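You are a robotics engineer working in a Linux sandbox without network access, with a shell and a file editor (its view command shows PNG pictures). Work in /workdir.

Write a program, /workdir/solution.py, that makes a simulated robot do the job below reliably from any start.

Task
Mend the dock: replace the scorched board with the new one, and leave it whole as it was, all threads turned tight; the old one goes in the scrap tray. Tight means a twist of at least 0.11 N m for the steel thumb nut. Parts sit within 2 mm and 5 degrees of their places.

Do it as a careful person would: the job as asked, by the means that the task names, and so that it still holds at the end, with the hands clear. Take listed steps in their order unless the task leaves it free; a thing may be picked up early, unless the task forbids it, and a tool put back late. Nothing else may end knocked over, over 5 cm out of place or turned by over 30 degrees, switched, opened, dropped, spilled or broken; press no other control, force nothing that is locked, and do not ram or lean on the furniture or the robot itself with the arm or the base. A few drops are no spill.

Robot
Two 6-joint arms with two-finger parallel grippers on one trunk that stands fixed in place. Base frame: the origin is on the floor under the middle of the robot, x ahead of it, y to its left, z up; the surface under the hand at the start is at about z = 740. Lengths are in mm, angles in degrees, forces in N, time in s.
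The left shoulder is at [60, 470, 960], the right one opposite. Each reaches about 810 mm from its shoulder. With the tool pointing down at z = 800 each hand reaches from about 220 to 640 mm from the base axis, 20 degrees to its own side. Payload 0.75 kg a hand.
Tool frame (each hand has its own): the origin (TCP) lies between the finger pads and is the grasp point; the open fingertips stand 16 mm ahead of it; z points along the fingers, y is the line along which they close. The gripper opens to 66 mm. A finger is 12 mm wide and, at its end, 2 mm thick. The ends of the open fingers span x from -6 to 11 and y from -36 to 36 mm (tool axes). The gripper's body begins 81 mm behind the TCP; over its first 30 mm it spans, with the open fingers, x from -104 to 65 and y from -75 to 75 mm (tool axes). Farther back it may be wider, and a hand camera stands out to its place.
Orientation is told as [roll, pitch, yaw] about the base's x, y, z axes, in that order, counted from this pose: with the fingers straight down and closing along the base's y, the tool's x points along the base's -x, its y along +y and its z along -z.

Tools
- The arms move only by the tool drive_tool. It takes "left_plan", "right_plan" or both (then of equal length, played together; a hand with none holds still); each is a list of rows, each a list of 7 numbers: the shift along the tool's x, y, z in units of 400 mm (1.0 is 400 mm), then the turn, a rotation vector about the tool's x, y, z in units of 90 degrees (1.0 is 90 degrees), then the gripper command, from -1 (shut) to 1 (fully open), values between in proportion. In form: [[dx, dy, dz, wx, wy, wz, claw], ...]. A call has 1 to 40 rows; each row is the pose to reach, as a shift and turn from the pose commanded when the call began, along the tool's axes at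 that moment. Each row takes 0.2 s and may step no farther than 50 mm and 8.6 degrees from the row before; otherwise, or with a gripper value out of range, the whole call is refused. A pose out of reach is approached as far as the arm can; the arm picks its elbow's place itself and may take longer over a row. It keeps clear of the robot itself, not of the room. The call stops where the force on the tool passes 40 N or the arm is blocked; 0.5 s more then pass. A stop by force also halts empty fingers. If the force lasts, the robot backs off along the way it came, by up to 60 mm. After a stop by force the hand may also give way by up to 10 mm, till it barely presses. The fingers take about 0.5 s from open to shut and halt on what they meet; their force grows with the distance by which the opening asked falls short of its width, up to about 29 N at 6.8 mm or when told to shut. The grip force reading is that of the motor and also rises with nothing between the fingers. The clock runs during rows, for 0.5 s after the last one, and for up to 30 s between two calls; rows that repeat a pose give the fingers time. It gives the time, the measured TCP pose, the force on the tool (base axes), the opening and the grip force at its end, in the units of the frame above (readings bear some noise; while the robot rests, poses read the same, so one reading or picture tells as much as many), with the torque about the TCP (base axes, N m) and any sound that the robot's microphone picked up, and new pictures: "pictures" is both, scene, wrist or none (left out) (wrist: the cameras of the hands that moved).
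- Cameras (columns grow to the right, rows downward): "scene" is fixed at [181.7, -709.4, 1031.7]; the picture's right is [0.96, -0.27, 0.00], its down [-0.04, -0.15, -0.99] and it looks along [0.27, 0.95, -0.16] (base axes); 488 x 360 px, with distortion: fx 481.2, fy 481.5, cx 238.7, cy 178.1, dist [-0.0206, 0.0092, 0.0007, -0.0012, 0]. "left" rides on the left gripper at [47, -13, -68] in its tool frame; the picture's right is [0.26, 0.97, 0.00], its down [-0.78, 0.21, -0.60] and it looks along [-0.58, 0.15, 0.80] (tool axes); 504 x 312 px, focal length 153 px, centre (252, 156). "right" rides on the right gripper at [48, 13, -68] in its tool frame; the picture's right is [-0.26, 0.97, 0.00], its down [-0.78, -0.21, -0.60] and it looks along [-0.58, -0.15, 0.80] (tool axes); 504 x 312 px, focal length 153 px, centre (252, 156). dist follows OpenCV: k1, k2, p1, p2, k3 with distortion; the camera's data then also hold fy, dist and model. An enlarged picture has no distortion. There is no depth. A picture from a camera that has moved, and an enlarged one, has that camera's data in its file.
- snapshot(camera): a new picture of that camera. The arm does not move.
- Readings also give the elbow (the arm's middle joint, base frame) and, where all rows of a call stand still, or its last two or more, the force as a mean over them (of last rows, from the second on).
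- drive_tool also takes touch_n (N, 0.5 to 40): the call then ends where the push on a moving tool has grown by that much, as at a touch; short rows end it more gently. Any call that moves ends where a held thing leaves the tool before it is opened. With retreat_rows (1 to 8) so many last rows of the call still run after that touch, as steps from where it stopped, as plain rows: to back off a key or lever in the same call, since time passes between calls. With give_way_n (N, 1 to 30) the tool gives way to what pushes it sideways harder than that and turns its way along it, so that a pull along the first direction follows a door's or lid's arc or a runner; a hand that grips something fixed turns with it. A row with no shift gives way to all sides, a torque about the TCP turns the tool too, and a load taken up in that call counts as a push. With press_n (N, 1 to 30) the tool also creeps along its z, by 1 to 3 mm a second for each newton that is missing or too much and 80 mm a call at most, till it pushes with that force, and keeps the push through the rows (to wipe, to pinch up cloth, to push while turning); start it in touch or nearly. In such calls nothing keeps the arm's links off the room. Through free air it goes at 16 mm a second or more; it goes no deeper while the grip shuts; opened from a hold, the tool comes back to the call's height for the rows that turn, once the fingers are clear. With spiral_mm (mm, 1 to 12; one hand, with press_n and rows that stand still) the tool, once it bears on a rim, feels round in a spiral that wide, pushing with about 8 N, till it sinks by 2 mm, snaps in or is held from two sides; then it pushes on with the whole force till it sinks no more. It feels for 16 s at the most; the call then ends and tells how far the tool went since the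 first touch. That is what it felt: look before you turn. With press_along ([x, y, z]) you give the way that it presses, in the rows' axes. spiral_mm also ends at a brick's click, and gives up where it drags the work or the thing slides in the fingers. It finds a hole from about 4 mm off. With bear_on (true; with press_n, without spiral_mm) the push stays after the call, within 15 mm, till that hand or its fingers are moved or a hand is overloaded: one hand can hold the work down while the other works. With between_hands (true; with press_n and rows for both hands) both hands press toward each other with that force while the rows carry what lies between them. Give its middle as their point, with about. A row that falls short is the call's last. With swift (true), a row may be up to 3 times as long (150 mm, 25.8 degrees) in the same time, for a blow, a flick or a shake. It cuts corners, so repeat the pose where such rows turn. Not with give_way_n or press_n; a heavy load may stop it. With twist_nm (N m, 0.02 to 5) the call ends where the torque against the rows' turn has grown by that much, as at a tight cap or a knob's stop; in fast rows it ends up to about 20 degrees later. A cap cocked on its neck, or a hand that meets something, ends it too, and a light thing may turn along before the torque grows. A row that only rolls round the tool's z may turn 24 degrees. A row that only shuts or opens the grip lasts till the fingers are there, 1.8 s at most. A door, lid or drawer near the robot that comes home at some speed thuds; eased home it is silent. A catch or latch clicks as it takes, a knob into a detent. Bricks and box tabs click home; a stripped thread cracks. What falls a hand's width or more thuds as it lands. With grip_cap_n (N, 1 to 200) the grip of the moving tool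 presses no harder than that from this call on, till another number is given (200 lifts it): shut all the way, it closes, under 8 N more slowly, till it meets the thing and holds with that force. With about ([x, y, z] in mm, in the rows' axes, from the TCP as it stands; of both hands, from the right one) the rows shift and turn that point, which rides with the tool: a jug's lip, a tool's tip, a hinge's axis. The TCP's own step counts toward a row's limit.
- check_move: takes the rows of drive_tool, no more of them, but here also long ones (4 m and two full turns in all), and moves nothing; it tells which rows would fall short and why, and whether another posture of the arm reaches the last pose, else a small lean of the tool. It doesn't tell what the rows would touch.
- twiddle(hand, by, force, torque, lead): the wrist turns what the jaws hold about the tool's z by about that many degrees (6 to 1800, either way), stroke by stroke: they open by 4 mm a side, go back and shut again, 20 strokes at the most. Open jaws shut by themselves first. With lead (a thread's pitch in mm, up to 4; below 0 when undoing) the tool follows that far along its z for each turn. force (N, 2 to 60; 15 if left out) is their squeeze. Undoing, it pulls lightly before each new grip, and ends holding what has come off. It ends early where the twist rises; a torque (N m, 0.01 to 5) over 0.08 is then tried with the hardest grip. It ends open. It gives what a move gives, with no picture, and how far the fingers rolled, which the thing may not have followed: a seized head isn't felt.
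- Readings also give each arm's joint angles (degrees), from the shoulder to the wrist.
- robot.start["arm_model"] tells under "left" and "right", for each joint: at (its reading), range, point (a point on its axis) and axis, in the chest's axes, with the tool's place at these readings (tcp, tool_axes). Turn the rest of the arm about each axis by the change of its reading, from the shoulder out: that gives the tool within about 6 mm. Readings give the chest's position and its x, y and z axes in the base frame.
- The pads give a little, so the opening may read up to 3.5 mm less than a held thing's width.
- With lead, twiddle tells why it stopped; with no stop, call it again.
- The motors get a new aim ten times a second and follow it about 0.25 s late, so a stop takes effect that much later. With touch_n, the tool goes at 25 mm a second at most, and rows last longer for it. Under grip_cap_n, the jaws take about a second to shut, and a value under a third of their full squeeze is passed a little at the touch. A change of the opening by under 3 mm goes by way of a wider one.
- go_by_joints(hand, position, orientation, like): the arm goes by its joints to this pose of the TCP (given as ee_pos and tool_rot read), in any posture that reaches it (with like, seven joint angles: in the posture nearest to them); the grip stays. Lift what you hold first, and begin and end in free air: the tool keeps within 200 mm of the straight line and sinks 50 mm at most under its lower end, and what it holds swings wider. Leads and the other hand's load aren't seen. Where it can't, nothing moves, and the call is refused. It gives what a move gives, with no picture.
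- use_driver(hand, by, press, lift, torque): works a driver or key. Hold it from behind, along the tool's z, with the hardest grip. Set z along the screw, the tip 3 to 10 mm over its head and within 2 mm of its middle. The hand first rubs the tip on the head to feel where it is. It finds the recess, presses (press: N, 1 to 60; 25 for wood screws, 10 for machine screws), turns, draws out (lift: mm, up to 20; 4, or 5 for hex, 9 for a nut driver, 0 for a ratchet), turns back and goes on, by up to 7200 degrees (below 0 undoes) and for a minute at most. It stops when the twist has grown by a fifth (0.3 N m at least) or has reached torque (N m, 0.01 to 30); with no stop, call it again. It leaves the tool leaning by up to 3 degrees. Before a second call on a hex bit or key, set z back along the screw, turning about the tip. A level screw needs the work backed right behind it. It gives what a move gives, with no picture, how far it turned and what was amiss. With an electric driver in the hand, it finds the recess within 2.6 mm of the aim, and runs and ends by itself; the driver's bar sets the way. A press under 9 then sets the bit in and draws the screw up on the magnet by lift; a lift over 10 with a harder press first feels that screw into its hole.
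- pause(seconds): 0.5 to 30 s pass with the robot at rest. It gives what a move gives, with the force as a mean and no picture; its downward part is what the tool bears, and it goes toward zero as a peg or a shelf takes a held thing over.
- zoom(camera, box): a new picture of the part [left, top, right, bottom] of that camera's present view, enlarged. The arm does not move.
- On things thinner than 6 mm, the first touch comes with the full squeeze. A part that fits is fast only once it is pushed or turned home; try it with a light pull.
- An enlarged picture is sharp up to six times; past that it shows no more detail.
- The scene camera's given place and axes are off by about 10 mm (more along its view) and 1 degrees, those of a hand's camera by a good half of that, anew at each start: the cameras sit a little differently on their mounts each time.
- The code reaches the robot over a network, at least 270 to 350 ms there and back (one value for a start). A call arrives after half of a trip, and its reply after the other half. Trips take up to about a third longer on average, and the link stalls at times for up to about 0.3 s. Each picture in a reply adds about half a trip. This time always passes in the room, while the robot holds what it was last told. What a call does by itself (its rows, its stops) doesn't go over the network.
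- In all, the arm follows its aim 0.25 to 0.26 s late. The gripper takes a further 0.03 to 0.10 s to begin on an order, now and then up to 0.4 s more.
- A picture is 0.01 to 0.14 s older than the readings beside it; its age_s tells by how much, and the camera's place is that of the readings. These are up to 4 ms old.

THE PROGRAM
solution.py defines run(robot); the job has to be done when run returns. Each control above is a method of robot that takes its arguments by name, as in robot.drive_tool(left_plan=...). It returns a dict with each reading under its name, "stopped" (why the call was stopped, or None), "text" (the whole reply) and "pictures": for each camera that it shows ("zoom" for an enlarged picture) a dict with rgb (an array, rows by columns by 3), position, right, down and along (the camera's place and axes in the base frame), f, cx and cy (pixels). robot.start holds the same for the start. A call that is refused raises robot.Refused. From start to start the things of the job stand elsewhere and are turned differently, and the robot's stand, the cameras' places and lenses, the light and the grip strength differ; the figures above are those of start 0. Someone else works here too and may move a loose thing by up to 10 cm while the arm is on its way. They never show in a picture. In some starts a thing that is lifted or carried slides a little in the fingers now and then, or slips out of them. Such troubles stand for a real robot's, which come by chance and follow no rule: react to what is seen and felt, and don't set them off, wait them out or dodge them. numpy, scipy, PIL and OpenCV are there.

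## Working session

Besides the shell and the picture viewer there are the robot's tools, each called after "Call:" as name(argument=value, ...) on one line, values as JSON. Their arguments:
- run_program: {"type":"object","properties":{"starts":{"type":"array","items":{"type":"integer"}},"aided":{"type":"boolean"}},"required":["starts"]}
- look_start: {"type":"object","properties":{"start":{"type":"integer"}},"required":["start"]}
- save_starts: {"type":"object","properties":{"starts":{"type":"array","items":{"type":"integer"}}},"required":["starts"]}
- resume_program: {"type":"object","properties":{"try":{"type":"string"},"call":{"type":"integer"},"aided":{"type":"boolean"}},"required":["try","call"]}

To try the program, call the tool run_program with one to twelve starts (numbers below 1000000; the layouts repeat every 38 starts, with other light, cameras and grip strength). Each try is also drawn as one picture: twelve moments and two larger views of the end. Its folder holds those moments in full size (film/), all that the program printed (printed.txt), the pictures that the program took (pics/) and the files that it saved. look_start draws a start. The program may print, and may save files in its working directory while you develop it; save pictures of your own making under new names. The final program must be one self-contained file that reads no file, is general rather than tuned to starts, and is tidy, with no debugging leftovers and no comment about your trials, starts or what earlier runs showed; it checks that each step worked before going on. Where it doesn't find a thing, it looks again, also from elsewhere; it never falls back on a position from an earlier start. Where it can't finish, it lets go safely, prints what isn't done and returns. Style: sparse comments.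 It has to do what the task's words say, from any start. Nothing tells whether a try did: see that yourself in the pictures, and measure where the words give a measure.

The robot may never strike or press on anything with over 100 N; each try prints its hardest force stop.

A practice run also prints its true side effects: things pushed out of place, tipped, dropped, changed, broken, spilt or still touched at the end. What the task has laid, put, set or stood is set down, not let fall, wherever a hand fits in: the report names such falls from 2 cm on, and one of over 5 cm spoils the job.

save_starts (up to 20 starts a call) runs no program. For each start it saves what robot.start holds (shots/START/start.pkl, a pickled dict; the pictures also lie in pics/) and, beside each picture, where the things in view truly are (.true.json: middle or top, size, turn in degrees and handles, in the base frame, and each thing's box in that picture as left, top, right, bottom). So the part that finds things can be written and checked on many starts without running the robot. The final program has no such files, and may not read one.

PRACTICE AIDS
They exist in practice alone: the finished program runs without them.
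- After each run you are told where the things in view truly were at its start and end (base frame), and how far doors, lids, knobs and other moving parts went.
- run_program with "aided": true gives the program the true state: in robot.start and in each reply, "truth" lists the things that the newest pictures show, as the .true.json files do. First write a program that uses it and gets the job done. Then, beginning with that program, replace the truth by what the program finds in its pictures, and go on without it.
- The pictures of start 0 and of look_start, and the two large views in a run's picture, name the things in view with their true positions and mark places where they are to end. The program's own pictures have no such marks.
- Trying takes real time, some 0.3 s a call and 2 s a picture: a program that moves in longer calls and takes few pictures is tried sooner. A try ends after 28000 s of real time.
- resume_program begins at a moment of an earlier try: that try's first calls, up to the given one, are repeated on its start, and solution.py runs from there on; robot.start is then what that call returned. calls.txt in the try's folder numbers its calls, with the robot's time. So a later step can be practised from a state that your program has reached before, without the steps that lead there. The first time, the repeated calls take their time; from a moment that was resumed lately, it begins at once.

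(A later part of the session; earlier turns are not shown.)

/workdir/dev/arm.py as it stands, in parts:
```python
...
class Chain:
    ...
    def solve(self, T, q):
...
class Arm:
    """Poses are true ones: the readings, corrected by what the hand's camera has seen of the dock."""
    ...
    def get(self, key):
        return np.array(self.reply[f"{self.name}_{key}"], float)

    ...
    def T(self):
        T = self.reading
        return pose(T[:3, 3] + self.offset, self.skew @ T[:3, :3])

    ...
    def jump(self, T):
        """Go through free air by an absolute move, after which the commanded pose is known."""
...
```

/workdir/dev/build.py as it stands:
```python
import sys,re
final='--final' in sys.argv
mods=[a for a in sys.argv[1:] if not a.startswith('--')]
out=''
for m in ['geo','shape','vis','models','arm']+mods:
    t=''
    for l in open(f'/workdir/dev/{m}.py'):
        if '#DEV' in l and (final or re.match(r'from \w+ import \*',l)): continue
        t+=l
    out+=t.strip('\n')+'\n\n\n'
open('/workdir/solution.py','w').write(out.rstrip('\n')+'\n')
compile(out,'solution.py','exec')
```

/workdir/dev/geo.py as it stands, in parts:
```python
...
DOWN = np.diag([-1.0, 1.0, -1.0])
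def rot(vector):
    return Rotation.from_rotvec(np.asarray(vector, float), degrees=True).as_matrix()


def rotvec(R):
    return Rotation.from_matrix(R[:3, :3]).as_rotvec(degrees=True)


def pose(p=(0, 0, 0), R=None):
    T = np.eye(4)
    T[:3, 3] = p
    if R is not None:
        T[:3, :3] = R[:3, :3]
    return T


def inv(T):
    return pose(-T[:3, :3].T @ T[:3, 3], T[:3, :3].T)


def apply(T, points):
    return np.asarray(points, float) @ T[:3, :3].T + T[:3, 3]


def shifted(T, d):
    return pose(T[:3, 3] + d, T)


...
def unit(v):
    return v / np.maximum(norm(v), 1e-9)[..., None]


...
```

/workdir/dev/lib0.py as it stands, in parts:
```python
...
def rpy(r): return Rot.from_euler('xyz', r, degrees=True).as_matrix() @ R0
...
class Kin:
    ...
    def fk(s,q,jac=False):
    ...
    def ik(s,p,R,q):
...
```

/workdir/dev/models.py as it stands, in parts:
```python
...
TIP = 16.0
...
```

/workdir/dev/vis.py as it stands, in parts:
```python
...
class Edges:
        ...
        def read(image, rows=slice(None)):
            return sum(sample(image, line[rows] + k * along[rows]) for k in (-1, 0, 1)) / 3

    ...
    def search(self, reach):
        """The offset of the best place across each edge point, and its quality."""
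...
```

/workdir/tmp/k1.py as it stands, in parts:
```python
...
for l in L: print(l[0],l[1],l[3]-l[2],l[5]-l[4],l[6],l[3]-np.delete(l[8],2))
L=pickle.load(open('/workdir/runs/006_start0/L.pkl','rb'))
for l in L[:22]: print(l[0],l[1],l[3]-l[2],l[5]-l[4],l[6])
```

```bash
cd /workdir; for s in 0 3; do echo start $s; head -2 runs/011_start$s/printed.txt; python3 - <<EOF
import re
L=open('runs/011_start$s/printed.txt').read().split('\n')
n=0
for i,l in enumerate(L):
    if l.startswith(('R ','side','up')): print(l)
    if ' dr tip' in l and i+1<len(L):
        e=re.search(r'err (\[.*?\])',l).group(1); m=re.search(r'way (\[.*?\]) miss (\[.*?\]) lead (\[.*?\])',L[i+1])
        w=''.join('+' if float(x)==1 else '-' if float(x)==-1 else '.' for x in m.group(1)[1:-1].split())
        n+=1
        if $s==3 or n<=40: print(e,w[:5],' '.join(m.group(3)[1:-1].split()[:5]))
EOF
done
```

```text
start 0
  [1] 1.6 l go tip [279.5 400.  961.3] err [-0.5  0.  -2.7] [ 0.4  0.9 -0. ] F [ 3.1 -1.7  1.7] Tz 0.01 q7 17.8 gap 65.9 0.0
  [2] 3.2 r go tip [ 377.7 -201.6  872.3] err [ -2.3  -1.6 -11.7] [-1.1  1.3  0.2] F [ 4.1  4.1 -0.8] Tz -0.03 q7 39.9 gap 65.9 0.1
R 520
[-4.  -1.7 -4.6] ++-.+ 0.03 -0.26 -1.12 -0.15 0.29
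[ 2.5 -0.   0.5] -+.-- -0.1 -0.25 -0.24 -0.08 -0.05
[-1.6 -2.1 -3.7] .+++- 0.13 -0.44 -0.08 0.16 -0.17
[-0.9 -1.4 -2.6] ++--- 0.16 -0.44 -1.04 -0.26 -0.02
[ 0.1 -0.1 -0.2] ++--- 0.16 -0.56 -0.59 -0.27 -0.4
[-0.3 -0.6 -2.3] +.+-- 0.14 -1.74 0.05 -0.18 -0.18
[-1.2 -0.4 -2.1] .-... -0. -1.73 -0.37 0.18 0.05
side
[-1.3 -0.5 -1.1] -.-++ -0.21 -1.61 -0.97 0.22 0.23
[-0.9 -0.6 -0.8] -.-.+ -0.21 -1.52 -1.13 0.14 0.33
[ 0.6 -0.1  1.3] .+-.+ -0.02 -0.35 -0.96 0.01 0.23
[0.9 0.3 1.3] .+... 0.22 -0.47 -0.47 -0.3 -0.17
[ 0.1 -1.2 -3.2] +-+-- 0.18 -2. 0.06 -0.05 -0.18
[-2.4  0.9 -2.4] +-.+. 0.05 -2.04 -0.18 -0.13 -0.03
[-0.4 -1.3 -2. ] --.-. -0.15 -2.09 -0.76 -0.07 0.06
[1.8 0.7 0.6] .--.. -0.02 -2.09 -0.71 0.02 0.1
up
[-0.4 -1.  -1.6] .-.++ 0.15 -2.27 -0.15 -0. -0.01
[-0.4 -0.6 -0.4] +-..+ 0.09 -2.14 -0.67 0.05 0.1
[0.9 1.4 2.8] .--++ -0.05 -1.91 -0.72 0.21 0.23
[-0.7  0.  -1.5] -+++- -0.24 -0.32 -0.47 0.15 0.42
[-0.3 -0.2 -1.9] ---++ -0.17 -2.17 -0.91 0.01 0.37
R 590
[-0.8 -0.9 -0.9] ++-.+ 0.1 -0.57 -0.64 -0.1 -0.14
[-0.6 -0.4 -2.5] +.+-- 0.09 -1.83 0.31 -0.14 -0.39
[-0.3  0.  -2.6] .-+-- 0.05 -2.48 0.31 -0.09 -0.25
[-0.8 -0.7 -2.8] .-+.- -0.03 -2.43 -0.09 -0.02 -0.1
[-0.2  0.1  0.5] .-+.- -0.1 -2.3 0.02 0.01 -0.19
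[-0.4 -0.5 -4.7] ....- -0.14 -1.8 -0.83 0.03 0.55
[0.9 1.3 4.6] .--.+ -0.16 -2.2 -0.12 0.08 -0.13
side
[-1.  -1.8 -5.1] -+.+- -0.14 -0.24 -1.55 0.01 0.92
[-0.7 -2.3 -3.6] .+-.+ 0.01 -0.89 -0.07 -0.01 -0.31
[-1.1 -1.2 -1.8] +.-.- 0.09 -2.1 -0.23 -0.03 -0.28
[-0.7 -0.4  0.5] .-..- 0.05 -2.27 -0.09 -0.03 -0.41
[ 0.   0.1 -2.2] +-+.- 0.08 -2.78 0.62 0.02 -0.53
[-0.1 -0.3 -1.6] .-++- 0.06 -2.82 0.61 0.07 -0.58
[-0.7  0.1 -0.8] .-++- -0.17 -2.74 0.46 0.07 -0.5
[-0.6 -0.1 -0.4] --.+- -0.21 -2.72 0.36 0.08 -0.53
up
[-1.1 -1.   0.1] ---++ -0.19 -2.74 -0.17 0.03 -0.29
[0.9 0.1 3. ] ---.. -0.08 -2.84 0.59 -0.12 -0.8
[-0.1 -1.8  0.5] .---+ 0.2 -2.41 -0.44 -0.27 -0.03
[ 0.3 -1.3 -1.6] +++-- 0.18 -0.65 0.22 -0.16 -0.43
[-0.5 -0.4  1.5] +--.+ 0.01 -2.18 -0.65 0.17 0.11
R 400
side
up
R 560
side
up
R 600
start 3
  [1] 2.5 r go tip [ 279.2 -398.9  961.2] err [-0.8  1.1 -2.8] [-0.2  0.9  0.3] F [3.  0.5 2.2] Tz -0.02 q7 17.5 gap 66.0 0.0
  [2] 4.2 l go tip [376.  204.7 879. ] err [-4.   4.7 -5. ] [ 0.8  1.1 -0.2] F [-3.1  2.8  0.6] Tz -0.03 q7 39.6 gap 66.0 0.0
R 520
[-1.   0.7 -3.4] ++--+ 0.07 -0.62 -0.23 -0.11 -0.09
[-1.4 -0.6 -0.5] .+++- -0.2 -0.64 0.63 0.08 -0.76
[-0.8  2.  -3.1] -++-- -0.2 -0.46 -0.3 -0.03 0.04
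[-1.1  2.  -1.6] .+-++ -0.19 -0.42 -0.73 0.38 0.07
[-0.4  0.  -0.3] -+-+- -0.14 -0.55 -0.39 0.06 -0.44
[ 0.7 -0.3 -0.9] ...-- 0.05 -1.1 -0.2 -0.31 0.03
[ 0.8  0.8 -0.9] +.--+ 0.14 -1.43 -0.45 0.1 0.1
side
[-0.2  0.8 -0.7] ..-++ -0.07 -1.15 -0.7 0.5 0.22
[-0.7  0.3  0.2] -.-++ -0.15 -0.74 -0.71 0.22 0.1
[ 0.3 -0.7 -0.6] -.... -0.16 -1.15 -0.05 -0.08 0.
[-0.4  1.6 -2.3] .-+-+ -0.05 -1.65 -0.3 -0.09 0.35
[-0.8  0.4 -2.6] +-+-. 0.12 -1.97 -0.01 -0.14 0.08
[-0.3  0.6 -2.4] .-+-- 0.06 -2.11 0.03 0.06 -0.25
[-1.   0.5 -1. ] .--+. -0.01 -1.89 -0.97 0.15 0.3
[ 0.9 -1.5  3.6] ..-.+ -0.01 -1.31 -0.26 -0.07 -0.2
up
[ 0.5 -1.1  0.8] .-+-- -0.03 -2. 0.29 -0.11 -0.32
[-0.7  0.5 -2.5] .-+-+ -0.06 -2.14 -0.03 -0.1 0.17
[-0.8  1.2 -1.7] .---+ -0.06 -2.2 -0.61 -0.04 -0.09
[-0.6  0.9 -0.5] .++.- -0.05 -0.18 -0.65 0.05 0.32
[-0.9  1.1 -1.6] .--.+ -0.03 -2.04 -1.04 0.08 0.36
R 590
[-1.6  0.1 -1.8] ++-.+ 0.01 0.03 -1.87 0.12 0.81
[-2.2  1.1 -7.8] .++.- -0.2 -0.61 -0.9 0.04 0.3
[ 0.8 -0.8  4.3] --+-- -0.1 -2.44 0.93 -0.17 -0.95
[ 1.9 -1.8  5.6] .-+-- 0.03 -2.32 0.99 -0.2 -0.8
[-0.2  1.1 -5.8] +.+-- 0.04 -1.66 -1.47 0.04 0.88
[-0.5 -0.9  0.2] .+-++ -0.01 -0.99 0.04 0.04 -0.34
[-0.3 -0.3 -1.1] .-+-- -0.07 -2.16 -0.66 -0.07 0.3
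side
[ 0.3 -0.7  1.3] -+--+ -0.18 -0.8 -0.33 0.02 -0.1
[ 0.3 -0.7 -1.6] -.+.- -0.21 -2.02 0.02 0.18 -0.07
[-0.   0.6 -1.9] --++- -0.13 -2.65 0.26 0.07 -0.4
[-0.1  0.3 -1.3] .-+.- -0.02 -2.54 -0.02 -0.05 -0.18
[ 0.8  0.8 -0.5] +-+-- 0.2 -2.64 0.2 -0.11 -0.36
[ 0.7  0.8 -0.2] +-+-- 0.27 -2.67 0.28 -0.15 -0.46
[-1.4 -0.8  0.8] ++--+ 0.02 -0.22 -1.45 -0.04 0.65
[-0.3 -0.2  0.8] -+-.+ -0.21 -0.05 -1.66 0.1 0.84
up
[-0.2  0.2  0.1] -+-++ -0.22 -0.08 -1.67 0.2 0.79
[0.1 0.  0.4] -+-++ -0.23 -0.14 -1.47 0.25 0.66
[-0.3  1.   0.9] -.-++ -0.16 -1.95 -1.48 0.13 0.38
[-1.3  1.6 -6.5] .++.- -0.02 -0.36 -0.65 -0.08 0.15
[ 2.1 -1.9 12. ] .---+ 0.12 -1.92 -0.56 -0.12 -0.09
R 400
[2.5 0.5 4.7] --+-- 0.03 -1.56 -0.27 -0.03 0.14
[-0.5  0.   0.7] +++.- 0.03 -0.14 -0.27 0.14 -0.13
[-0.2 -0.8  0. ] .+++- -0.19 -0.26 -0.15 0.27 -0.15
[ 0.3 -1.3  1. ] -+++- -0.27 -0.16 -0.08 0.34 -0.12
[-0.2 -0.7  0.6] -+++- -0.15 -0.14 -0.1 -0. -0.2
[ 0.4  0.8 -1.1] .++-- -0.02 -0.36 -0.07 -0.02 -0.16
[ 2.  -0.1  1.6] +-+.- 0.18 -1.62 -0.21 0.07 0.33
side
[ 2.  -1.   1.7] ++-.+ 0.13 -0.15 -0.87 0.15 0.34
[-0.7  0.1  0.4] +++++ 0.11 -0.11 -0.23 0.08 0.17
[-1.4  0.5 -1.3] .++.- -0.09 -0.38 -0.12 -0.06 -0.29
[-0.3  0.6  0.3] .-+-- -0.15 -1.71 -0.18 0.18 -0.23
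[0.7 0.1 1.4] .-++- 0.13 -1.55 -0.14 -0.02 -0.19
[-0.4 -0.9 -0.7] +.+-- -0.08 -0.16 -0.53 0.14 0.47
[ 0.6 -0.7 -0.4] -+-++ -0.29 -0.3 -1.03 0.32 0.57
[ 1.1 -0.4  0.5] -.-++ -0.27 -0.57 -0.72 0.4 0.26
up
[0.7 0.9 1.2] --.++ 0.07 -1.57 -0.2 -0.03 0.02
[0.6 0.5 0.2] +-+-. 0.29 -1.59 -0.34 -0.35 0.23
[0.5 1.3 0.4] +---+ 0.32 -1.47 -0.97 -0.1 0.28
[-0.9  0.2  0.6] +++.- 0.16 -0.24 -0.26 0.08 -0.29
[ 0.1 -1.1  0.4] .--++ -0.11 -1.66 -0.62 0.19 -0.07
R 560
[-4.3  0.5 -3. ] ++-++ -0.16 0.29 -2.4 0.17 1.16
[-0.9 -0.5 -2.8] -+-+- -0.21 -0.24 -1.23 0.22 0.14
[-1.1  1.3 -2.5] -+++- -0.13 -0.01 -0.98 0.07 0.42
[ 0.7  0.3 -1. ] .+-.. -0. -0.43 -0.69 -0.17 -0.02
[ 1.9 -0.1  2. ] +-+-- 0.16 -1.84 0.21 -0.08 -0.48
[ 0.9  0.2 -0.1] +-+.- 0.16 -1.89 0.07 0.03 -0.35
[-0.6 -0.7  0.2] +-+.- 0.02 -1.96 0.26 0.15 -0.51
side
[-1.8 -0.2 -0.3] --++- -0.35 -1.87 0.01 0.23 -0.48
[ 0.8  0.3 -1.1] -..+- -0.17 -1.78 -0.64 0.22 -0.04
[-1.6  3.3 -2.5] .-+++ -0.09 -2.01 -0.19 0.17 -0.09
[ 0.5 -1.4  0.7] .--.- -0.01 -2.03 -0.64 -0.04 -0.2
[ 1.3 -0.5 -2.2] +-+-- 0.18 -2.33 0.15 -0.15 -0.01
[-0.   2.  -1.9] +-+-+ 0.22 -2.04 -0.56 -0.11 0.46
[-0.   1.1 -1.2] ++-.+ 0.2 -0.39 -0.75 -0.03 0.12
[-0.  -0.2 -0.9] +...- 0.19 -1.92 -0.36 0.03 -0.3
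up
[-0.5  1.2 -0.7] +-+.+ 0.2 -2.01 -0.57 -0.01 0.22
[-1.2  0.9 -0.8] +--.+ 0.09 -2.14 -0.77 0.12 -0.09
[-0.4  1.5 -1.5] .--++ -0. -1.97 -1.31 0.06 0.29
[ 0.5 -1.2  1.3] +++.- 0.18 -0.32 -0.16 -0.25 -0.2
[ 0.3 -1.1  0.8] +---+ 0.1 -2. -0.95 -0.05 0.33
R 600
```

```bash
cd /workdir/dev; cat > /workdir/tmp/k2.py <<'EOF'
import sys; sys.path.insert(0,'/workdir/dev')
from lib0 import *
np.set_printoptions(precision=2,suppress=True,linewidth=200)
s=pickle.load(open('/workdir/shots/0/start.pkl','rb'))
K=Kin(s,'left')
L=pickle.load(open('/workdir/runs/010_start0/log.pkl','rb'))
E=[];T=[]
for l in L[1:]:
    r=l[3]; q=K.ik(np.array(r['left_ee_pos']),rpy(r['left_tool_rot']),np.delete(r['left_joint angles'],2))
    c=K.ik(l[5][:3,3],l[5][:3,:3],q)
    J=K.fk(q,True)[2]; tau=J[:3].T@np.array(r['left_contact_force'])*180/np.pi/1000+J[3:].T@np.array(r['left_wrist_torque'])
    E.append(c-q);T.append(-tau)
E=np.array(E);T=np.array(T)
for k in list(range(0,50,2))+list(range(145,241,2)): print(k,E[k],T[k])
A=np.c_[E,np.ones(len(E))]
B=np.linalg.lstsq(A,T,rcond=None)[0]
print(B.T, (A@B-T).std(0),T.std(0))
print(L[5][3]['text'])
EOF
python3 /workdir/tmp/k2.py
```

```text
0 [ 0.16  0.1   0.67  0.21 -0.57  0.09] [ 0.64  1.04  0.47  0.22 -0.18 -0.01]
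2 [ 0.16  0.11  0.44  0.21 -0.1   0.09] [0.05 1.06 0.99 0.03 0.28 0.02]
4 [ 0.08  0.09  0.38  0.32 -0.09  0.07] [-0.07  0.35 -0.21 -0.06 -0.28 -0.  ]
6 [ 0.08  0.    0.34  0.32 -0.02  0.07] [-0.08  0.18 -0.36 -0.01 -0.31  0.01]
8 [0.09 0.03 0.27 0.21 0.06 0.01] [-0.08  0.06 -0.81 -0.03 -0.62 -0.03]
10 [ 0.03 -0.05  0.31  0.42 -0.26 -0.11] [ 0.02  0.11 -0.74 -0.07 -0.6  -0.01]
12 [ 0.04 -0.17  0.48  0.32 -0.37 -0.06] [ 0.25  0.12 -0.74  0.12 -0.59  0.01]
14 [ 0.04 -0.2   0.54  0.32 -0.64 -0.06] [-0.56 -0.46 -1.77 -0.2  -1.24  0.02]
16 [ 0.02 -0.3   0.85  0.32 -0.99 -0.09] [ 0.12 -0.32 -1.82  0.06 -1.31  0.04]
18 [ 0.02 -0.31  0.39  0.32 -0.36 -0.09] [ 0.23  0.11 -0.53  0.04 -0.41 -0.01]
20 [ 0.05 -0.31  0.36  0.32 -0.28 -0.06] [0.26 0.42 0.51 0.13 0.17 0.03]
22 [ 0.05 -0.31  0.36  0.32 -0.5  -0.06] [ 0.09  0.09  0.25  0.01  0.12 -0.02]
24 [ 0.02 -0.39  0.51  0.32 -0.31 -0.09] [0.48 0.66 0.84 0.22 0.32 0.04]
26 [ 0.02 -0.38  0.44  0.32 -0.5  -0.09] [-0.26  0.09 -0.14 -0.01 -0.13  0.04]
28 [ 0.02 -0.33  0.37  0.32 -0.22 -0.1 ] [-0.1   0.26  0.51 -0.03  0.24 -0.01]
30 [ 0.05 -0.33  0.33  0.21 -0.42 -0.03] [ 0.32 -0.24 -0.15  0.18 -0.08  0.01]
32 [ 0.02 -0.32  0.31  0.21 -0.25 -0.05] [-0.12  0.32  0.48 -0.06  0.18 -0.03]
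34 [ 0.02 -0.34  0.3   0.21 -0.46 -0.05] [0.19 0.28 0.4  0.11 0.16 0.  ]
36 [ 0.01 -0.37  0.37  0.22 -0.34 -0.07] [-0.24  1.07  0.87 -0.03  0.18  0.01]
38 [ 0.01 -0.37  0.36  0.22 -0.09 -0.07] [ 0.3  -0.02  0.02  0.02  0.08 -0.04]
40 [ 0.01 -0.32  0.25  0.22  0.21 -0.07] [0.4  0.08 0.66 0.11 0.53 0.01]
42 [ 0.05 -0.38  0.26  0.11 -0.2   0.02] [ 0.03 -0.25 -0.81  0.06 -0.49  0.01]
44 [ 0.07 -0.33  0.22  0.11 -0.16  0.03] [ 0.1   0.06 -0.13  0.02 -0.11  0.01]
46 [ 0.04 -0.32  0.18  0.21 -0.11 -0.04] [ 0.2  -0.7  -1.03  0.07 -0.5  -0.01]
48 [ 0.   -0.36  0.3   0.21 -0.24 -0.07] [ 0.08  0.35 -0.17 -0.06 -0.25 -0.04]
145 [ 0.21 -0.45  0.32  0.11 -0.15 -0.03] [-0.15  0.34  0.42 -0.03  0.16 -0.  ]
147 [ 0.2  -0.48  0.6   0.11 -0.26 -0.04] [-0.22  0.19  0.91 -0.13  0.66 -0.01]
149 [ 0.23 -0.39  0.38  0.11  0.01 -0.01] [ 0.07  0.96  1.53  0.01  0.77 -0.01]
151 [ 0.19 -0.48  0.33  0.11  0.08 -0.05] [0.32 0.36 1.04 0.07 0.63 0.  ]
153 [ 0.18 -0.5   0.59  0.11 -0.11 -0.06] [ 0.35  0.15  0.29  0.08  0.21 -0.02]
155 [ 0.17 -0.47  0.38  0.11  0.11 -0.06] [ 0.11  1.06  1.74  0.    0.89 -0.01]
157 [ 0.18 -0.45  0.31  0.11  0.05 -0.06] [-0.04  0.08 -0.01 -0.04  0.04  0.  ]
159 [ 0.18 -0.46  0.13  0.11 -0.2  -0.06] [ 0.03 -0.45 -1.07 -0.06 -0.61 -0.06]
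161 [ 0.19 -0.47  0.28  0.11 -0.58 -0.05] [ 0.14 -0.77 -1.56  0.06 -0.87  0.02]
163 [ 0.1  -0.47  0.31  0.32 -0.55 -0.21] [ 0.19 -0.35 -0.6   0.01 -0.37  0.  ]
165 [ 0.07 -0.51  0.34  0.32 -0.57 -0.24] [-0.32 -0.76 -1.4  -0.09 -0.81  0.03]
167 [ 0.07 -0.46  0.1   0.32 -0.42 -0.24] [-0.28 -0.43 -0.58 -0.06 -0.37  0.02]
169 [ 0.05 -0.49  0.19  0.32 -0.51 -0.26] [-0.12 -0.81 -1.66 -0.01 -1.04  0.02]
171 [ 0.09 -0.44  0.15  0.21 -0.37 -0.19] [-0.03  0.09 -0.28  0.07 -0.36  0.03]
173 [ 0.1  -0.48  0.35  0.21 -0.57 -0.17] [ 0.07 -0.87 -1.84  0.06 -1.08  0.01]
175 [ 0.09 -0.46  0.09  0.21 -0.38 -0.18] [-0.04 -0.89 -1.05  0.06 -0.49  0.01]
177 [ 0.07 -0.51  0.25  0.21 -0.52 -0.2 ] [ 0.08 -0.82 -1.63  0.03 -0.97 -0.  ]
179 [ 0.05 -0.48  0.2   0.21 -0.54 -0.22] [-0.1  -0.06 -0.77  0.03 -0.67  0.03]
181 [ 0.07 -0.49  0.44  0.21 -0.57 -0.2 ] [-0.18 -0.21 -0.47  0.01 -0.32  0.03]
183 [ 0.07 -0.47  0.62  0.22 -0.33 -0.21] [0.03 0.93 1.32 0.07 0.65 0.  ]
185 [ 0.07 -0.49  0.35  0.21 -0.19 -0.21] [-0.05  0.88  1.58 -0.03  0.86  0.01]
187 [ 0.05 -0.5   0.42  0.21 -0.12 -0.23] [ 0.31  0.19  0.11  0.08  0.07 -0.01]
189 [ 0.04 -0.47  0.45  0.21 -0.04 -0.24] [-0.18  0.47  1.08 -0.11  0.65 -0.01]
191 [ 0.06 -0.41  0.18  0.21  0.11 -0.21] [ 0.07  0.23  0.66 -0.04  0.45 -0.04]
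193 [ 0.07 -0.26  0.38  0.21 -0.13 -0.2 ] [ 0.09  0.02  0.26 -0.01  0.2  -0.05]
195 [ 0.04  0.09  0.42  0.43 -0.31 -0.21] [ 0.06 -0.43 -1.31  0.01 -0.84  0.02]
197 [ 0.07  0.19  0.39  0.32 -0.18 -0.14] [ 0.06  0.51 -0.16  0.07 -0.44  0.02]
199 [ 0.08 -0.09  0.54  0.21 -0.75 -0.19] [-0.06 -0.23 -1.39 -0.07 -1.02 -0.01]
201 [ 0.08  0.16  0.61  0.21 -0.27 -0.19] [ 0.04  0.64  0.41 -0.01 -0.01  0.  ]
203 [ 0.05  0.32  0.21  0.43  0.07 -0.2 ] [ 0.07  0.68  0.16  0.02 -0.25  0.  ]
205 [ 0.04 -0.44  0.7   0.32 -0.26 -0.17] [-0.22  0.37  0.71 -0.07  0.39 -0.  ]
207 [ 0.03 -0.77  0.56  0.32 -0.39 -0.18] [ 0.07 -0.15  0.54  0.1   0.44  0.04]
209 [ 0.03 -1.16  0.56  0.32 -0.51 -0.18] [-0.06 -0.31  0.18  0.03  0.34  0.02]
211 [ 0.06 -1.53  0.58  0.32 -0.55 -0.15] [-0.02 -0.03  1.02 -0.06  0.86  0.01]
213 [ 0.04 -1.71  0.53  0.32 -0.22 -0.17] [ 0.34 -0.97  0.43  0.12  0.84  0.02]
215 [ 0.04 -1.73  0.61  0.32 -0.48 -0.17] [-0.03 -0.18  1.56  0.01  1.33 -0.02]
217 [ 0.02 -1.62  0.37  0.32 -0.36 -0.19] [ 0.22 -1.49 -0.13  0.1   0.63  0.03]
219 [ 0.03 -1.72  0.35  0.32 -0.23 -0.18] [-0.63 -0.97  0.74 -0.19  1.07  0.03]
221 [ 0.03 -1.61  0.34  0.32 -0.13 -0.18] [-0.08  0.1   1.91  0.    1.57 -0.  ]
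223 [ 0.02 -1.81  0.38  0.32 -0.27 -0.19] [ 0.04 -0.69  0.8   0.05  1.03  0.03]
225 [ 0.02 -1.74  0.32  0.32 -0.28 -0.19] [ 0.15 -1.34 -0.19  0.09  0.5   0.03]
227 [ 0.02 -1.8   0.33  0.32 -0.23 -0.2 ] [-0.1  -0.93  0.74 -0.02  1.11  0.02]
229 [ 0.   -1.33  0.19  0.32  0.04 -0.21] [ 0.01  0.13  1.99 -0.02  1.49  0.02]
231 [-0.01 -0.87  0.24  0.32 -0.17 -0.22] [ 0.16  0.3   1.09  0.06  0.67 -0.05]
233 [-0.03 -0.45  0.22  0.32 -0.17 -0.24] [-0.3  -0.33 -0.6  -0.16 -0.26 -0.03]
235 [-0.03 -0.08  0.27  0.32 -0.2  -0.24] [-0.01 -0.43 -1.42 -0.01 -0.94  0.01]
237 [-0.02  0.28  0.28  0.22  0.03 -0.19] [ 0.36  0.39  0.15  0.18 -0.14  0.01]
239 [-0.01  0.03  0.22  0.11 -0.25 -0.05] [ 0.28 -0.03 -1.08  0.1  -0.83 -0.02]
[[ 0.31  0.1   0.26 -0.02  0.06  0.06 -0.02]
 [ 0.18  0.41  1.74  0.03  1.17  0.68 -0.05]
 [ 0.47 -0.95  2.82  0.03  2.77  0.75 -0.66]
 [ 0.19  0.01  0.03  0.05 -0.03  0.1  -0.02]
 [ 0.26 -0.97  1.49  0.04  1.74  0.31 -0.52]
 [ 0.04 -0.01 -0.02  0.03 -0.02  0.01 -0.01]] [0.26 0.41 0.65 0.1  0.34 0.02] [0.27 0.53 0.91 0.1  0.59 0.02]
time: 10.9
left_ee_pos: [431.4, 101.1, 842.7]
left_tool_rot: [0.3, 0.1, -45.1]
left_contact_force: [-1.4, 1.2, 0.9]
left_wrist_torque: [-0.09, -0.04, 0.0]
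left_finger_gap: 20.3
left_grip_force: 0.0
left_joint angles: [44.9, 41.3, 0.0, 69.0, -0.4, 69.9, -0.1]
left_elbow: [231.9, 299.0, 1146.1]
right_ee_pos: [280.1, -398.8, 979.5]
right_tool_rot: [0.4, -0.1, -0.3]
right_contact_force: [2.2, 1.3, 0.9]
right_wrist_torque: [-0.01, -0.07, 0.0]
right_finger_gap: 65.9
right_grip_force: 0.0
right_joint angles: [17.6, -22.2, 0.0, 127.9, 0.4, 74.1, 17.7]
right_elbow: [4.1, -487.8, 1259.7]
left joints allow a turn about the tool's z of: [170.0, -170.0]
chest position: [-0.0, -0.0, 960.0]
chest axes: [[1.0, 0.0, 0.0], [0.0, 1.0, 0.0], [0.0, 0.0, 1.0]]
```

```bash
cd /workdir/dev; cat > /workdir/tmp/k3.py <<'EOF'
import sys; sys.path.insert(0,'/workdir/dev')
from lib0 import *
np.set_printoptions(precision=2,suppress=True,linewidth=200)
s=pickle.load(open('/workdir/shots/0/start.pkl','rb'))
K=Kin(s,'left')
import cv2
def panel(E,T,name):
    im=np.full((620,1100,3),255,np.uint8)
    for j in range(5):
        y0=60+j*120
        cv2.line(im,(0,y0),(1100,y0),(200,200,200),1)
        for A,sc,c in ((E,40,(255,0,0)),(T,25,(0,0,255))):
            p=np.c_[np.arange(len(A))*4+10,y0-A[:,j]*sc].astype(np.int32)
            cv2.polylines(im,[p],False,c,1)
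    cv2.putText(im,name,(5,15),0,.5,(0,0,0))
    return im
ims=[]
for n in ('006_start0','006_start38'):
    L=pickle.load(open(f'/workdir/runs/{n}/L.pkl','rb'))
    E=[];T=[]
    for l in L:
        J=K.fk(l[3],True)[2]; tau=J[:3].T@np.array(l[6])*180/np.pi/1000+J[3:].T@np.array(l[7])
        E.append(l[2]-l[3]);T.append(-tau)
    ims.append(panel(np.array(E),np.array(T),n))
cv2.imwrite('/workdir/tmp/a.png',np.vstack(ims))
EOF
python3 /workdir/tmp/k3.py
```

```text
(no output)
```

View /workdir/tmp/a.png

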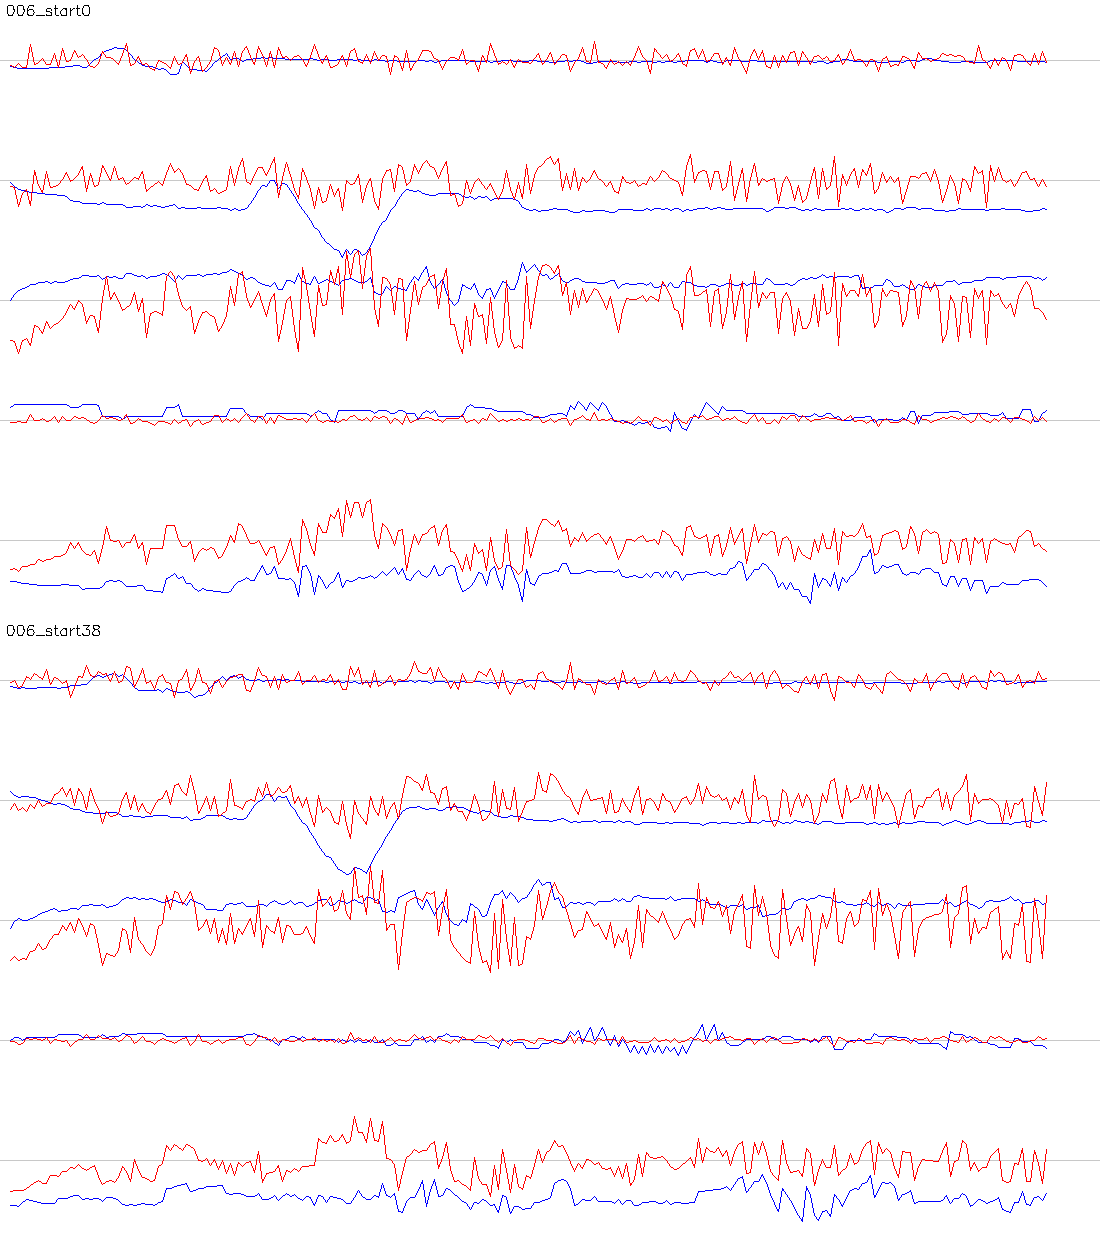

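```bash
cd /workdir/dev; cat > e4.py <<'EOF'
from arm import *  #DEV
import pickle
np.set_printoptions(precision=2,suppress=True,linewidth=200)
def run(robot):
    a,b=Arm(robot,'left'),Arm(robot,'right')
    b.jump(pose((280,400*b.side,980),DOWN))
    rng=np.random.default_rng(0)
    S={}
    def go(T,n=1,op=66,**kw):
        d=inv(S['C'])@T
        rows=[[float(v) for v in (*d[:3,3]*k/n/400,*rotvec(d)*k/n/90,op/33-1)] for k in range(1,n+1)]
        a.reply=robot.drive_tool(left_plan=rows,**kw); S['C']=T
        u=unit((T[:3,3]-a.shoulder)*(1,1,0)); B=np.array([u,np.cross(Z,u),Z])
        e=B@(apply(a.T,TIP*Z)-apply(T,TIP*Z))
        return np.r_[e,(B@a.get('contact_force'))[0],(a.chain.solve(T,a.joints)-a.joints)[[1,2,4]]]
    for r,yaw in ((520,0),(580,-45)):
        G=pose(a.shoulder*(1,1,0)+rot(-48*Z)@X*r+Z*830,rot(yaw*Z)@DOWN)
        S['C']=shifted(G,40*Z); a.jump(S['C'])
        for name,op,w,lat,kw in (('pure',66,0,0,{}),('rot',66,0.02,0,{}),('swift',66,0,0,dict(swift=True)),('gap20',20,0,0,{}),('shut',0,0,0,{}),('lat',0,0,0.5,{}),('rot.2',0,0.2,0,{})):
            go(shifted(G,70*Z),3,op); go(shifted(G,24*Z),8,op)
            E=np.array([go(pose(G[:3,3]+(24-3*k)*Z+rng.normal(size=3)*(lat,lat,0),rot(rng.normal(size=3)*w)@G[:3,:3]),2,op,**kw) for k in range(1,9)])
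            print(r,name,'mean',E.mean(0),'std',E.std(0),'r',E[:,0])
EOF
python3 build.py e4
```

```text
(no output)
```

Call:
run_program(starts=[0,3], aided=true)

```text
start 0: the program ran to its end; ended at 203 s after 143 calls; force stops 0; side effects: none; picture: runs/012_start0/film.png
truly, at the start (base frame, mm): new board middle [465.0, -90.0, 748.0], turned -156.0 degrees; dock cover middle [380.0, 45.0, 768.0], turned -90.0 degrees; steel thumb nut middle [380.0, 100.0, 784.0], turned -90.0 degrees; steel thumb nut middle [380.0, -5.0, 784.0], turned -90.0 degrees; scrap tray top [405.0, 204.0, 744.0], turned 13.0 degrees; scrap tray middle [405.0, 204.0, 750.0], turned 13.0 degrees; dock base middle [380.0, 45.0, 766.0], turned -90.0 degrees; dock leaflet middle [655.0, -64.0, 873.0], turned -95.0 degrees; middle frame middle [490.0, -480.0, 751.0], turned -92.0 degrees
truly, at the end (base frame, mm): new board middle [465.0, -90.0, 748.0], turned -156.0 degrees; dock cover middle [380.0, 45.0, 768.0], turned -90.0 degrees; steel thumb nut middle [380.0, 100.0, 784.0], turned -90.0 degrees; steel thumb nut middle [380.0, -5.0, 784.0], turned -90.0 degrees; scrap tray top [405.0, 204.0, 744.0], turned 13.0 degrees; dock base middle [380.0, 45.0, 766.0], turned -90.0 degrees; scrap tray middle [405.0, 204.0, 750.0], turned 13.0 degrees; dock leaflet middle [655.0, -64.0, 873.0], turned -95.0 degrees; middle frame middle [490.0, -480.0, 751.0], turned -92.0 degrees; screen unit middle [620.0, -490.0, 746.0], turned -88.0 degrees; back shell middle [495.0, -700.0, 763.0], turned -90.0 degrees
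1] 2.1 r go tip [ 279.6 -399.2  960.7] err [-0.4  0.8 -3.3] [-0.1  0.9  0.1] F [3.5 1.7 1.3] Tz 0.02 q7 17.5 gap 65.9 0.0
  [2] 3.7 l go tip [402.9  87.3 846.8] err [-5.1  3.7 -7.2] [ 1.1  0.9 -0.3] F [-3.4  5.2  1. ] Tz 0.0 q7 47.8 gap 65.9 0.1
520 pure mean [-1.96 -0.81 -3.37  0.32 -0.38  0.   -0.29] std [0.27 0.08 0.34 0.32 0.07 0.08 0.04] r [-1.67 -1.75 -1.91 -1.82 -2.2  -1.77 -2.55 -2.02]
520 rot mean [-2.03 -0.58 -3.87  0.56 -0.46  0.06 -0.33] std [0.5  0.12 0.35 0.81 0.06 0.15 0.08] r [-2.07 -1.71 -1.57 -1.42 -1.72 -2.63 -2.96 -2.16]
520 swift mean [-1.94 -0.35 -3.37  0.75 -0.38  0.01 -0.29] std [0.25 0.08 0.23 0.52 0.06 0.15 0.13] r [-1.75 -2.06 -2.27 -2.07 -1.99 -1.59 -1.58 -2.22]
520 gap20 mean [-2.02 -0.23 -3.81  0.39 -0.33 -0.16 -0.08] std [0.33 0.08 0.42 0.83 0.07 0.11 0.05] r [-2.16 -1.88 -2.35 -2.35 -2.21 -2.14 -1.77 -1.32]
520 shut mean [-1.95 -0.24 -3.6   0.6  -0.42  0.04 -0.31] std [0.18 0.08 0.33 0.47 0.05 0.09 0.09] r [-2.01 -1.87 -2.08 -1.59 -2.16 -2.15 -1.81 -1.9 ]
520 lat mean [-2.69 -0.39 -4.61  0.15 -0.45 -0.11 -0.26] std [1.2  0.53 0.79 1.79 0.09 0.25 0.06] r [-2.16 -2.91 -5.51 -1.37 -2.15 -3.25 -2.39 -1.8 ]
520 rot.2 mean [-2.83 -0.09 -4.85 -1.3  -0.47 -0.12 -0.26] std [0.95 0.18 1.44 3.14 0.12 0.28 0.24] r [-1.39 -2.46 -2.68 -4.06 -4.41 -3.16 -2.48 -1.96]
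  [3] 103.9 l go tip [446.1  42.3 845.1] err [-2.   3.3 -8.9] [0.9 0.8 0.4] F [-6.9  7.  -0.9] Tz -0.02 q7 3.3 gap 0.0 21.0
580 pure mean [-2.41  0.86 -5.37  1.28 -0.52 -0.03 -0.27] std [0.45 0.09 0.7  0.94 0.06 0.16 0.07] r [-2.41 -2.55 -2.2  -2.33 -1.67 -2.1  -2.71 -3.31]
580 rot mean [-3.37  0.59 -9.45  3.78 -0.97  0.05 -0.34] std [0.84 0.12 3.07 1.85 0.27 0.17 0.12] r [-4.65 -4.25 -4.07 -3.31 -3.42 -2.58 -2.2  -2.47]
580 swift mean [-3.53  0.52 -9.7   3.01 -0.96 -0.   -0.31] std [0.61 0.1  2.97 2.51 0.31 0.21 0.16] r [-4.48 -4.1  -3.86 -3.23 -3.78 -3.25 -3.16 -2.38]
580 gap20 mean [-3.04  0.28 -8.81  2.86 -1.04  0.33 -0.53] std [0.83 0.1  3.02 2.57 0.25 0.15 0.07] r [-4.11 -4.47 -3.39 -2.91 -2.35 -2.65 -2.51 -1.91]
580 shut mean [-3.55  0.39 -9.91  1.78 -1.01  0.06 -0.36] std [0.94 0.08 3.54 3.24 0.28 0.2  0.12] r [-4.79 -4.09 -4.06 -4.28 -3.8  -3.24 -2.19 -1.96]
580 lat mean [ -3.81   0.43 -10.91   3.15  -1.08  -0.01  -0.3 ] std [0.89 0.52 3.27 1.94 0.32 0.27 0.15] r [-4.79 -4.22 -4.76 -4.71 -3.27 -2.67 -3.64 -2.42]
580 rot.2 mean [ -3.98  -0.07 -12.1    3.01  -1.17  -0.07  -0.21] std [0.68 0.46 3.   5.32 0.37 0.61 0.45] r [-3.05 -4.41 -3.85 -4.86 -4.99 -3.09 -3.77 -3.84]

start 3: the program ran to its end; ended at 200 s after 143 calls; force stops 0; side effects: none; picture: runs/012_start3/film.png
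truly, at the start (base frame, mm): new board middle [263.0, 157.0, 748.0], turned 141.0 degrees; dock cover middle [380.0, 145.0, 768.0], turned -90.0 degrees; steel thumb nut middle [380.0, 200.0, 784.0], turned -90.0 degrees; steel thumb nut middle [380.0, 95.0, 784.0], turned -90.0 degrees; scrap tray top [495.0, 259.0, 744.0], turned -103.0 degrees; dock base middle [380.0, 145.0, 766.0], turned -90.0 degrees; scrap tray middle [495.0, 259.0, 750.0], turned -103.0 degrees; dock leaflet middle [689.0, 88.0, 873.0], turned -98.0 degrees
truly, at the end (base frame, mm): new board middle [263.0, 157.0, 748.0], turned 141.0 degrees; dock cover middle [380.0, 145.0, 768.0], turned -90.0 degrees; steel thumb nut middle [380.0, 200.0, 784.0], turned -90.0 degrees; steel thumb nut middle [380.0, 95.0, 784.0], turned -90.0 degrees; scrap tray top [495.0, 259.0, 744.0], turned -103.0 degrees; dock base middle [380.0, 145.0, 766.0], turned -90.0 degrees; scrap tray middle [495.0, 259.0, 750.0], turned -103.0 degrees; dock leaflet middle [689.0, 88.0, 873.0], turned -98.0 degrees; middle frame middle [490.0, -380.0, 751.0], turned -92.0 degrees; back shell middle [495.0, -600.0, 763.0], turned -90.0 degrees; screen unit middle [620.0, -390.0, 746.0], turned -88.0 degrees
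go tip [ 279.6 -399.   961.3] err [-0.4  1.  -2.7] [-0.2  0.9  0.3] F [3.1 0.4 2.2] Tz -0.02 q7 17.4 gap 66.0 0.0
  [2] 4.6 l go tip [403.6  88.2 846.6] err [-4.2  4.5 -7.4] [ 1.   1.  -0.1] F [-3.9  4.6  0.8] Tz 0.01 q7 47.8 gap 66.0 0.0
520 pure mean [-2.22 -0.48 -3.74  0.21 -0.4  -0.02 -0.3 ] std [0.21 0.08 0.41 0.42 0.08 0.09 0.08] r [-2.56 -2.23 -1.79 -2.2  -2.28 -2.08 -2.22 -2.4 ]
520 rot mean [-2.69 -0.17 -4.17 -0.09 -0.37 -0.17 -0.22] std [0.68 0.13 0.45 1.09 0.14 0.23 0.13] r [-2.3  -1.79 -2.49 -2.27 -2.24 -2.94 -3.72 -3.76]
520 swift mean [-2.18 -0.03 -4.1   0.42 -0.46  0.02 -0.3 ] std [0.52 0.05 0.55 0.71 0.05 0.14 0.08] r [-1.46 -1.81 -2.17 -1.6  -2.47 -2.19 -2.6  -3.15]
520 gap20 mean [-1.92  0.03 -3.67  0.94 -0.55  0.26 -0.56] std [0.45 0.08 0.43 0.69 0.08 0.15 0.1 ] r [-1.74 -1.71 -1.21 -1.88 -1.7  -2.33 -2.05 -2.79]
520 shut mean [-2.09  0.06 -4.22  0.09 -0.59  0.23 -0.53] std [0.67 0.06 0.3  1.27 0.11 0.22 0.11] r [-3.15 -2.59 -2.81 -1.84 -1.43 -1.22 -2.25 -1.41]
520 lat mean [-2.73  0.14 -4.56 -0.08 -0.53  0.05 -0.46] std [0.65 0.76 0.85 1.48 0.13 0.22 0.14] r [-2.32 -2.03 -3.94 -2.12 -2.96 -3.55 -2.56 -2.4 ]
520 rot.2 mean [-2.31  0.06 -3.99 -0.8  -0.42 -0.03 -0.29] std [0.4  0.4  0.51 1.01 0.09 0.22 0.28] r [-1.64 -2.23 -1.79 -2.88 -2.36 -2.61 -2.27 -2.67]
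  [3] 102.7 l go tip [445.9  42.4 845.3] err [-2.1  3.3 -8.7] [0.8 0.8 0.5] F [-7.4  7.5 -1.1] Tz -0.02 q7 3.4 gap 0.0 25.6
580 pure mean [-2.4   0.64 -6.    0.08 -0.43 -0.32  0.01] std [0.5  0.09 1.53 2.06 0.15 0.24 0.15] r [-3.03 -3.34 -2.39 -1.8  -2.37 -2.2  -1.99 -2.05]
580 rot mean [-2.86  0.58 -6.97 -1.3  -0.46 -0.44  0.06] std [0.59 0.11 1.15 3.34 0.23 0.31 0.22] r [-3.12 -2.14 -2.46 -2.44 -2.41 -3.05 -4.1  -3.19]
580 swift mean [ -3.67   0.41 -10.25   3.52  -0.83  -0.37  -0.01] std [1.1  0.12 3.73 0.94 0.35 0.17 0.11] r [-5.91 -4.97 -3.38 -3.77 -3.15 -2.59 -2.87 -2.74]
580 gap20 mean [-2.67 -0.28 -6.56 -0.49 -0.79  0.27 -0.52] std [0.62 0.12 0.96 3.02 0.13 0.36 0.23] r [-2.61 -3.36 -3.11 -3.47 -2.05 -3.   -1.81 -1.96]
580 shut mean [ -4.05  -0.09 -12.57   3.13  -1.31   0.13  -0.37] std [0.58 0.1  2.93 3.03 0.33 0.17 0.14] r [-5.33 -4.26 -4.03 -4.14 -4.11 -3.63 -3.7  -3.22]
580 lat mean [-3.63 -0.22 -7.8  -0.31 -0.58 -0.38 -0.14] std [0.91 0.51 1.85 3.54 0.16 0.21 0.11] r [-4.89 -3.09 -4.19 -5.08 -2.99 -3.13 -3.33 -2.36]
580 rot.2 mean [ -4.1   -0.63 -11.41   0.72  -1.09  -0.08  -0.29] std [1.24 0.42 3.88 4.71 0.33 0.56 0.4 ] r [-4.96 -5.64 -5.18 -4.59 -4.56 -3.3  -2.69 -1.88]
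```

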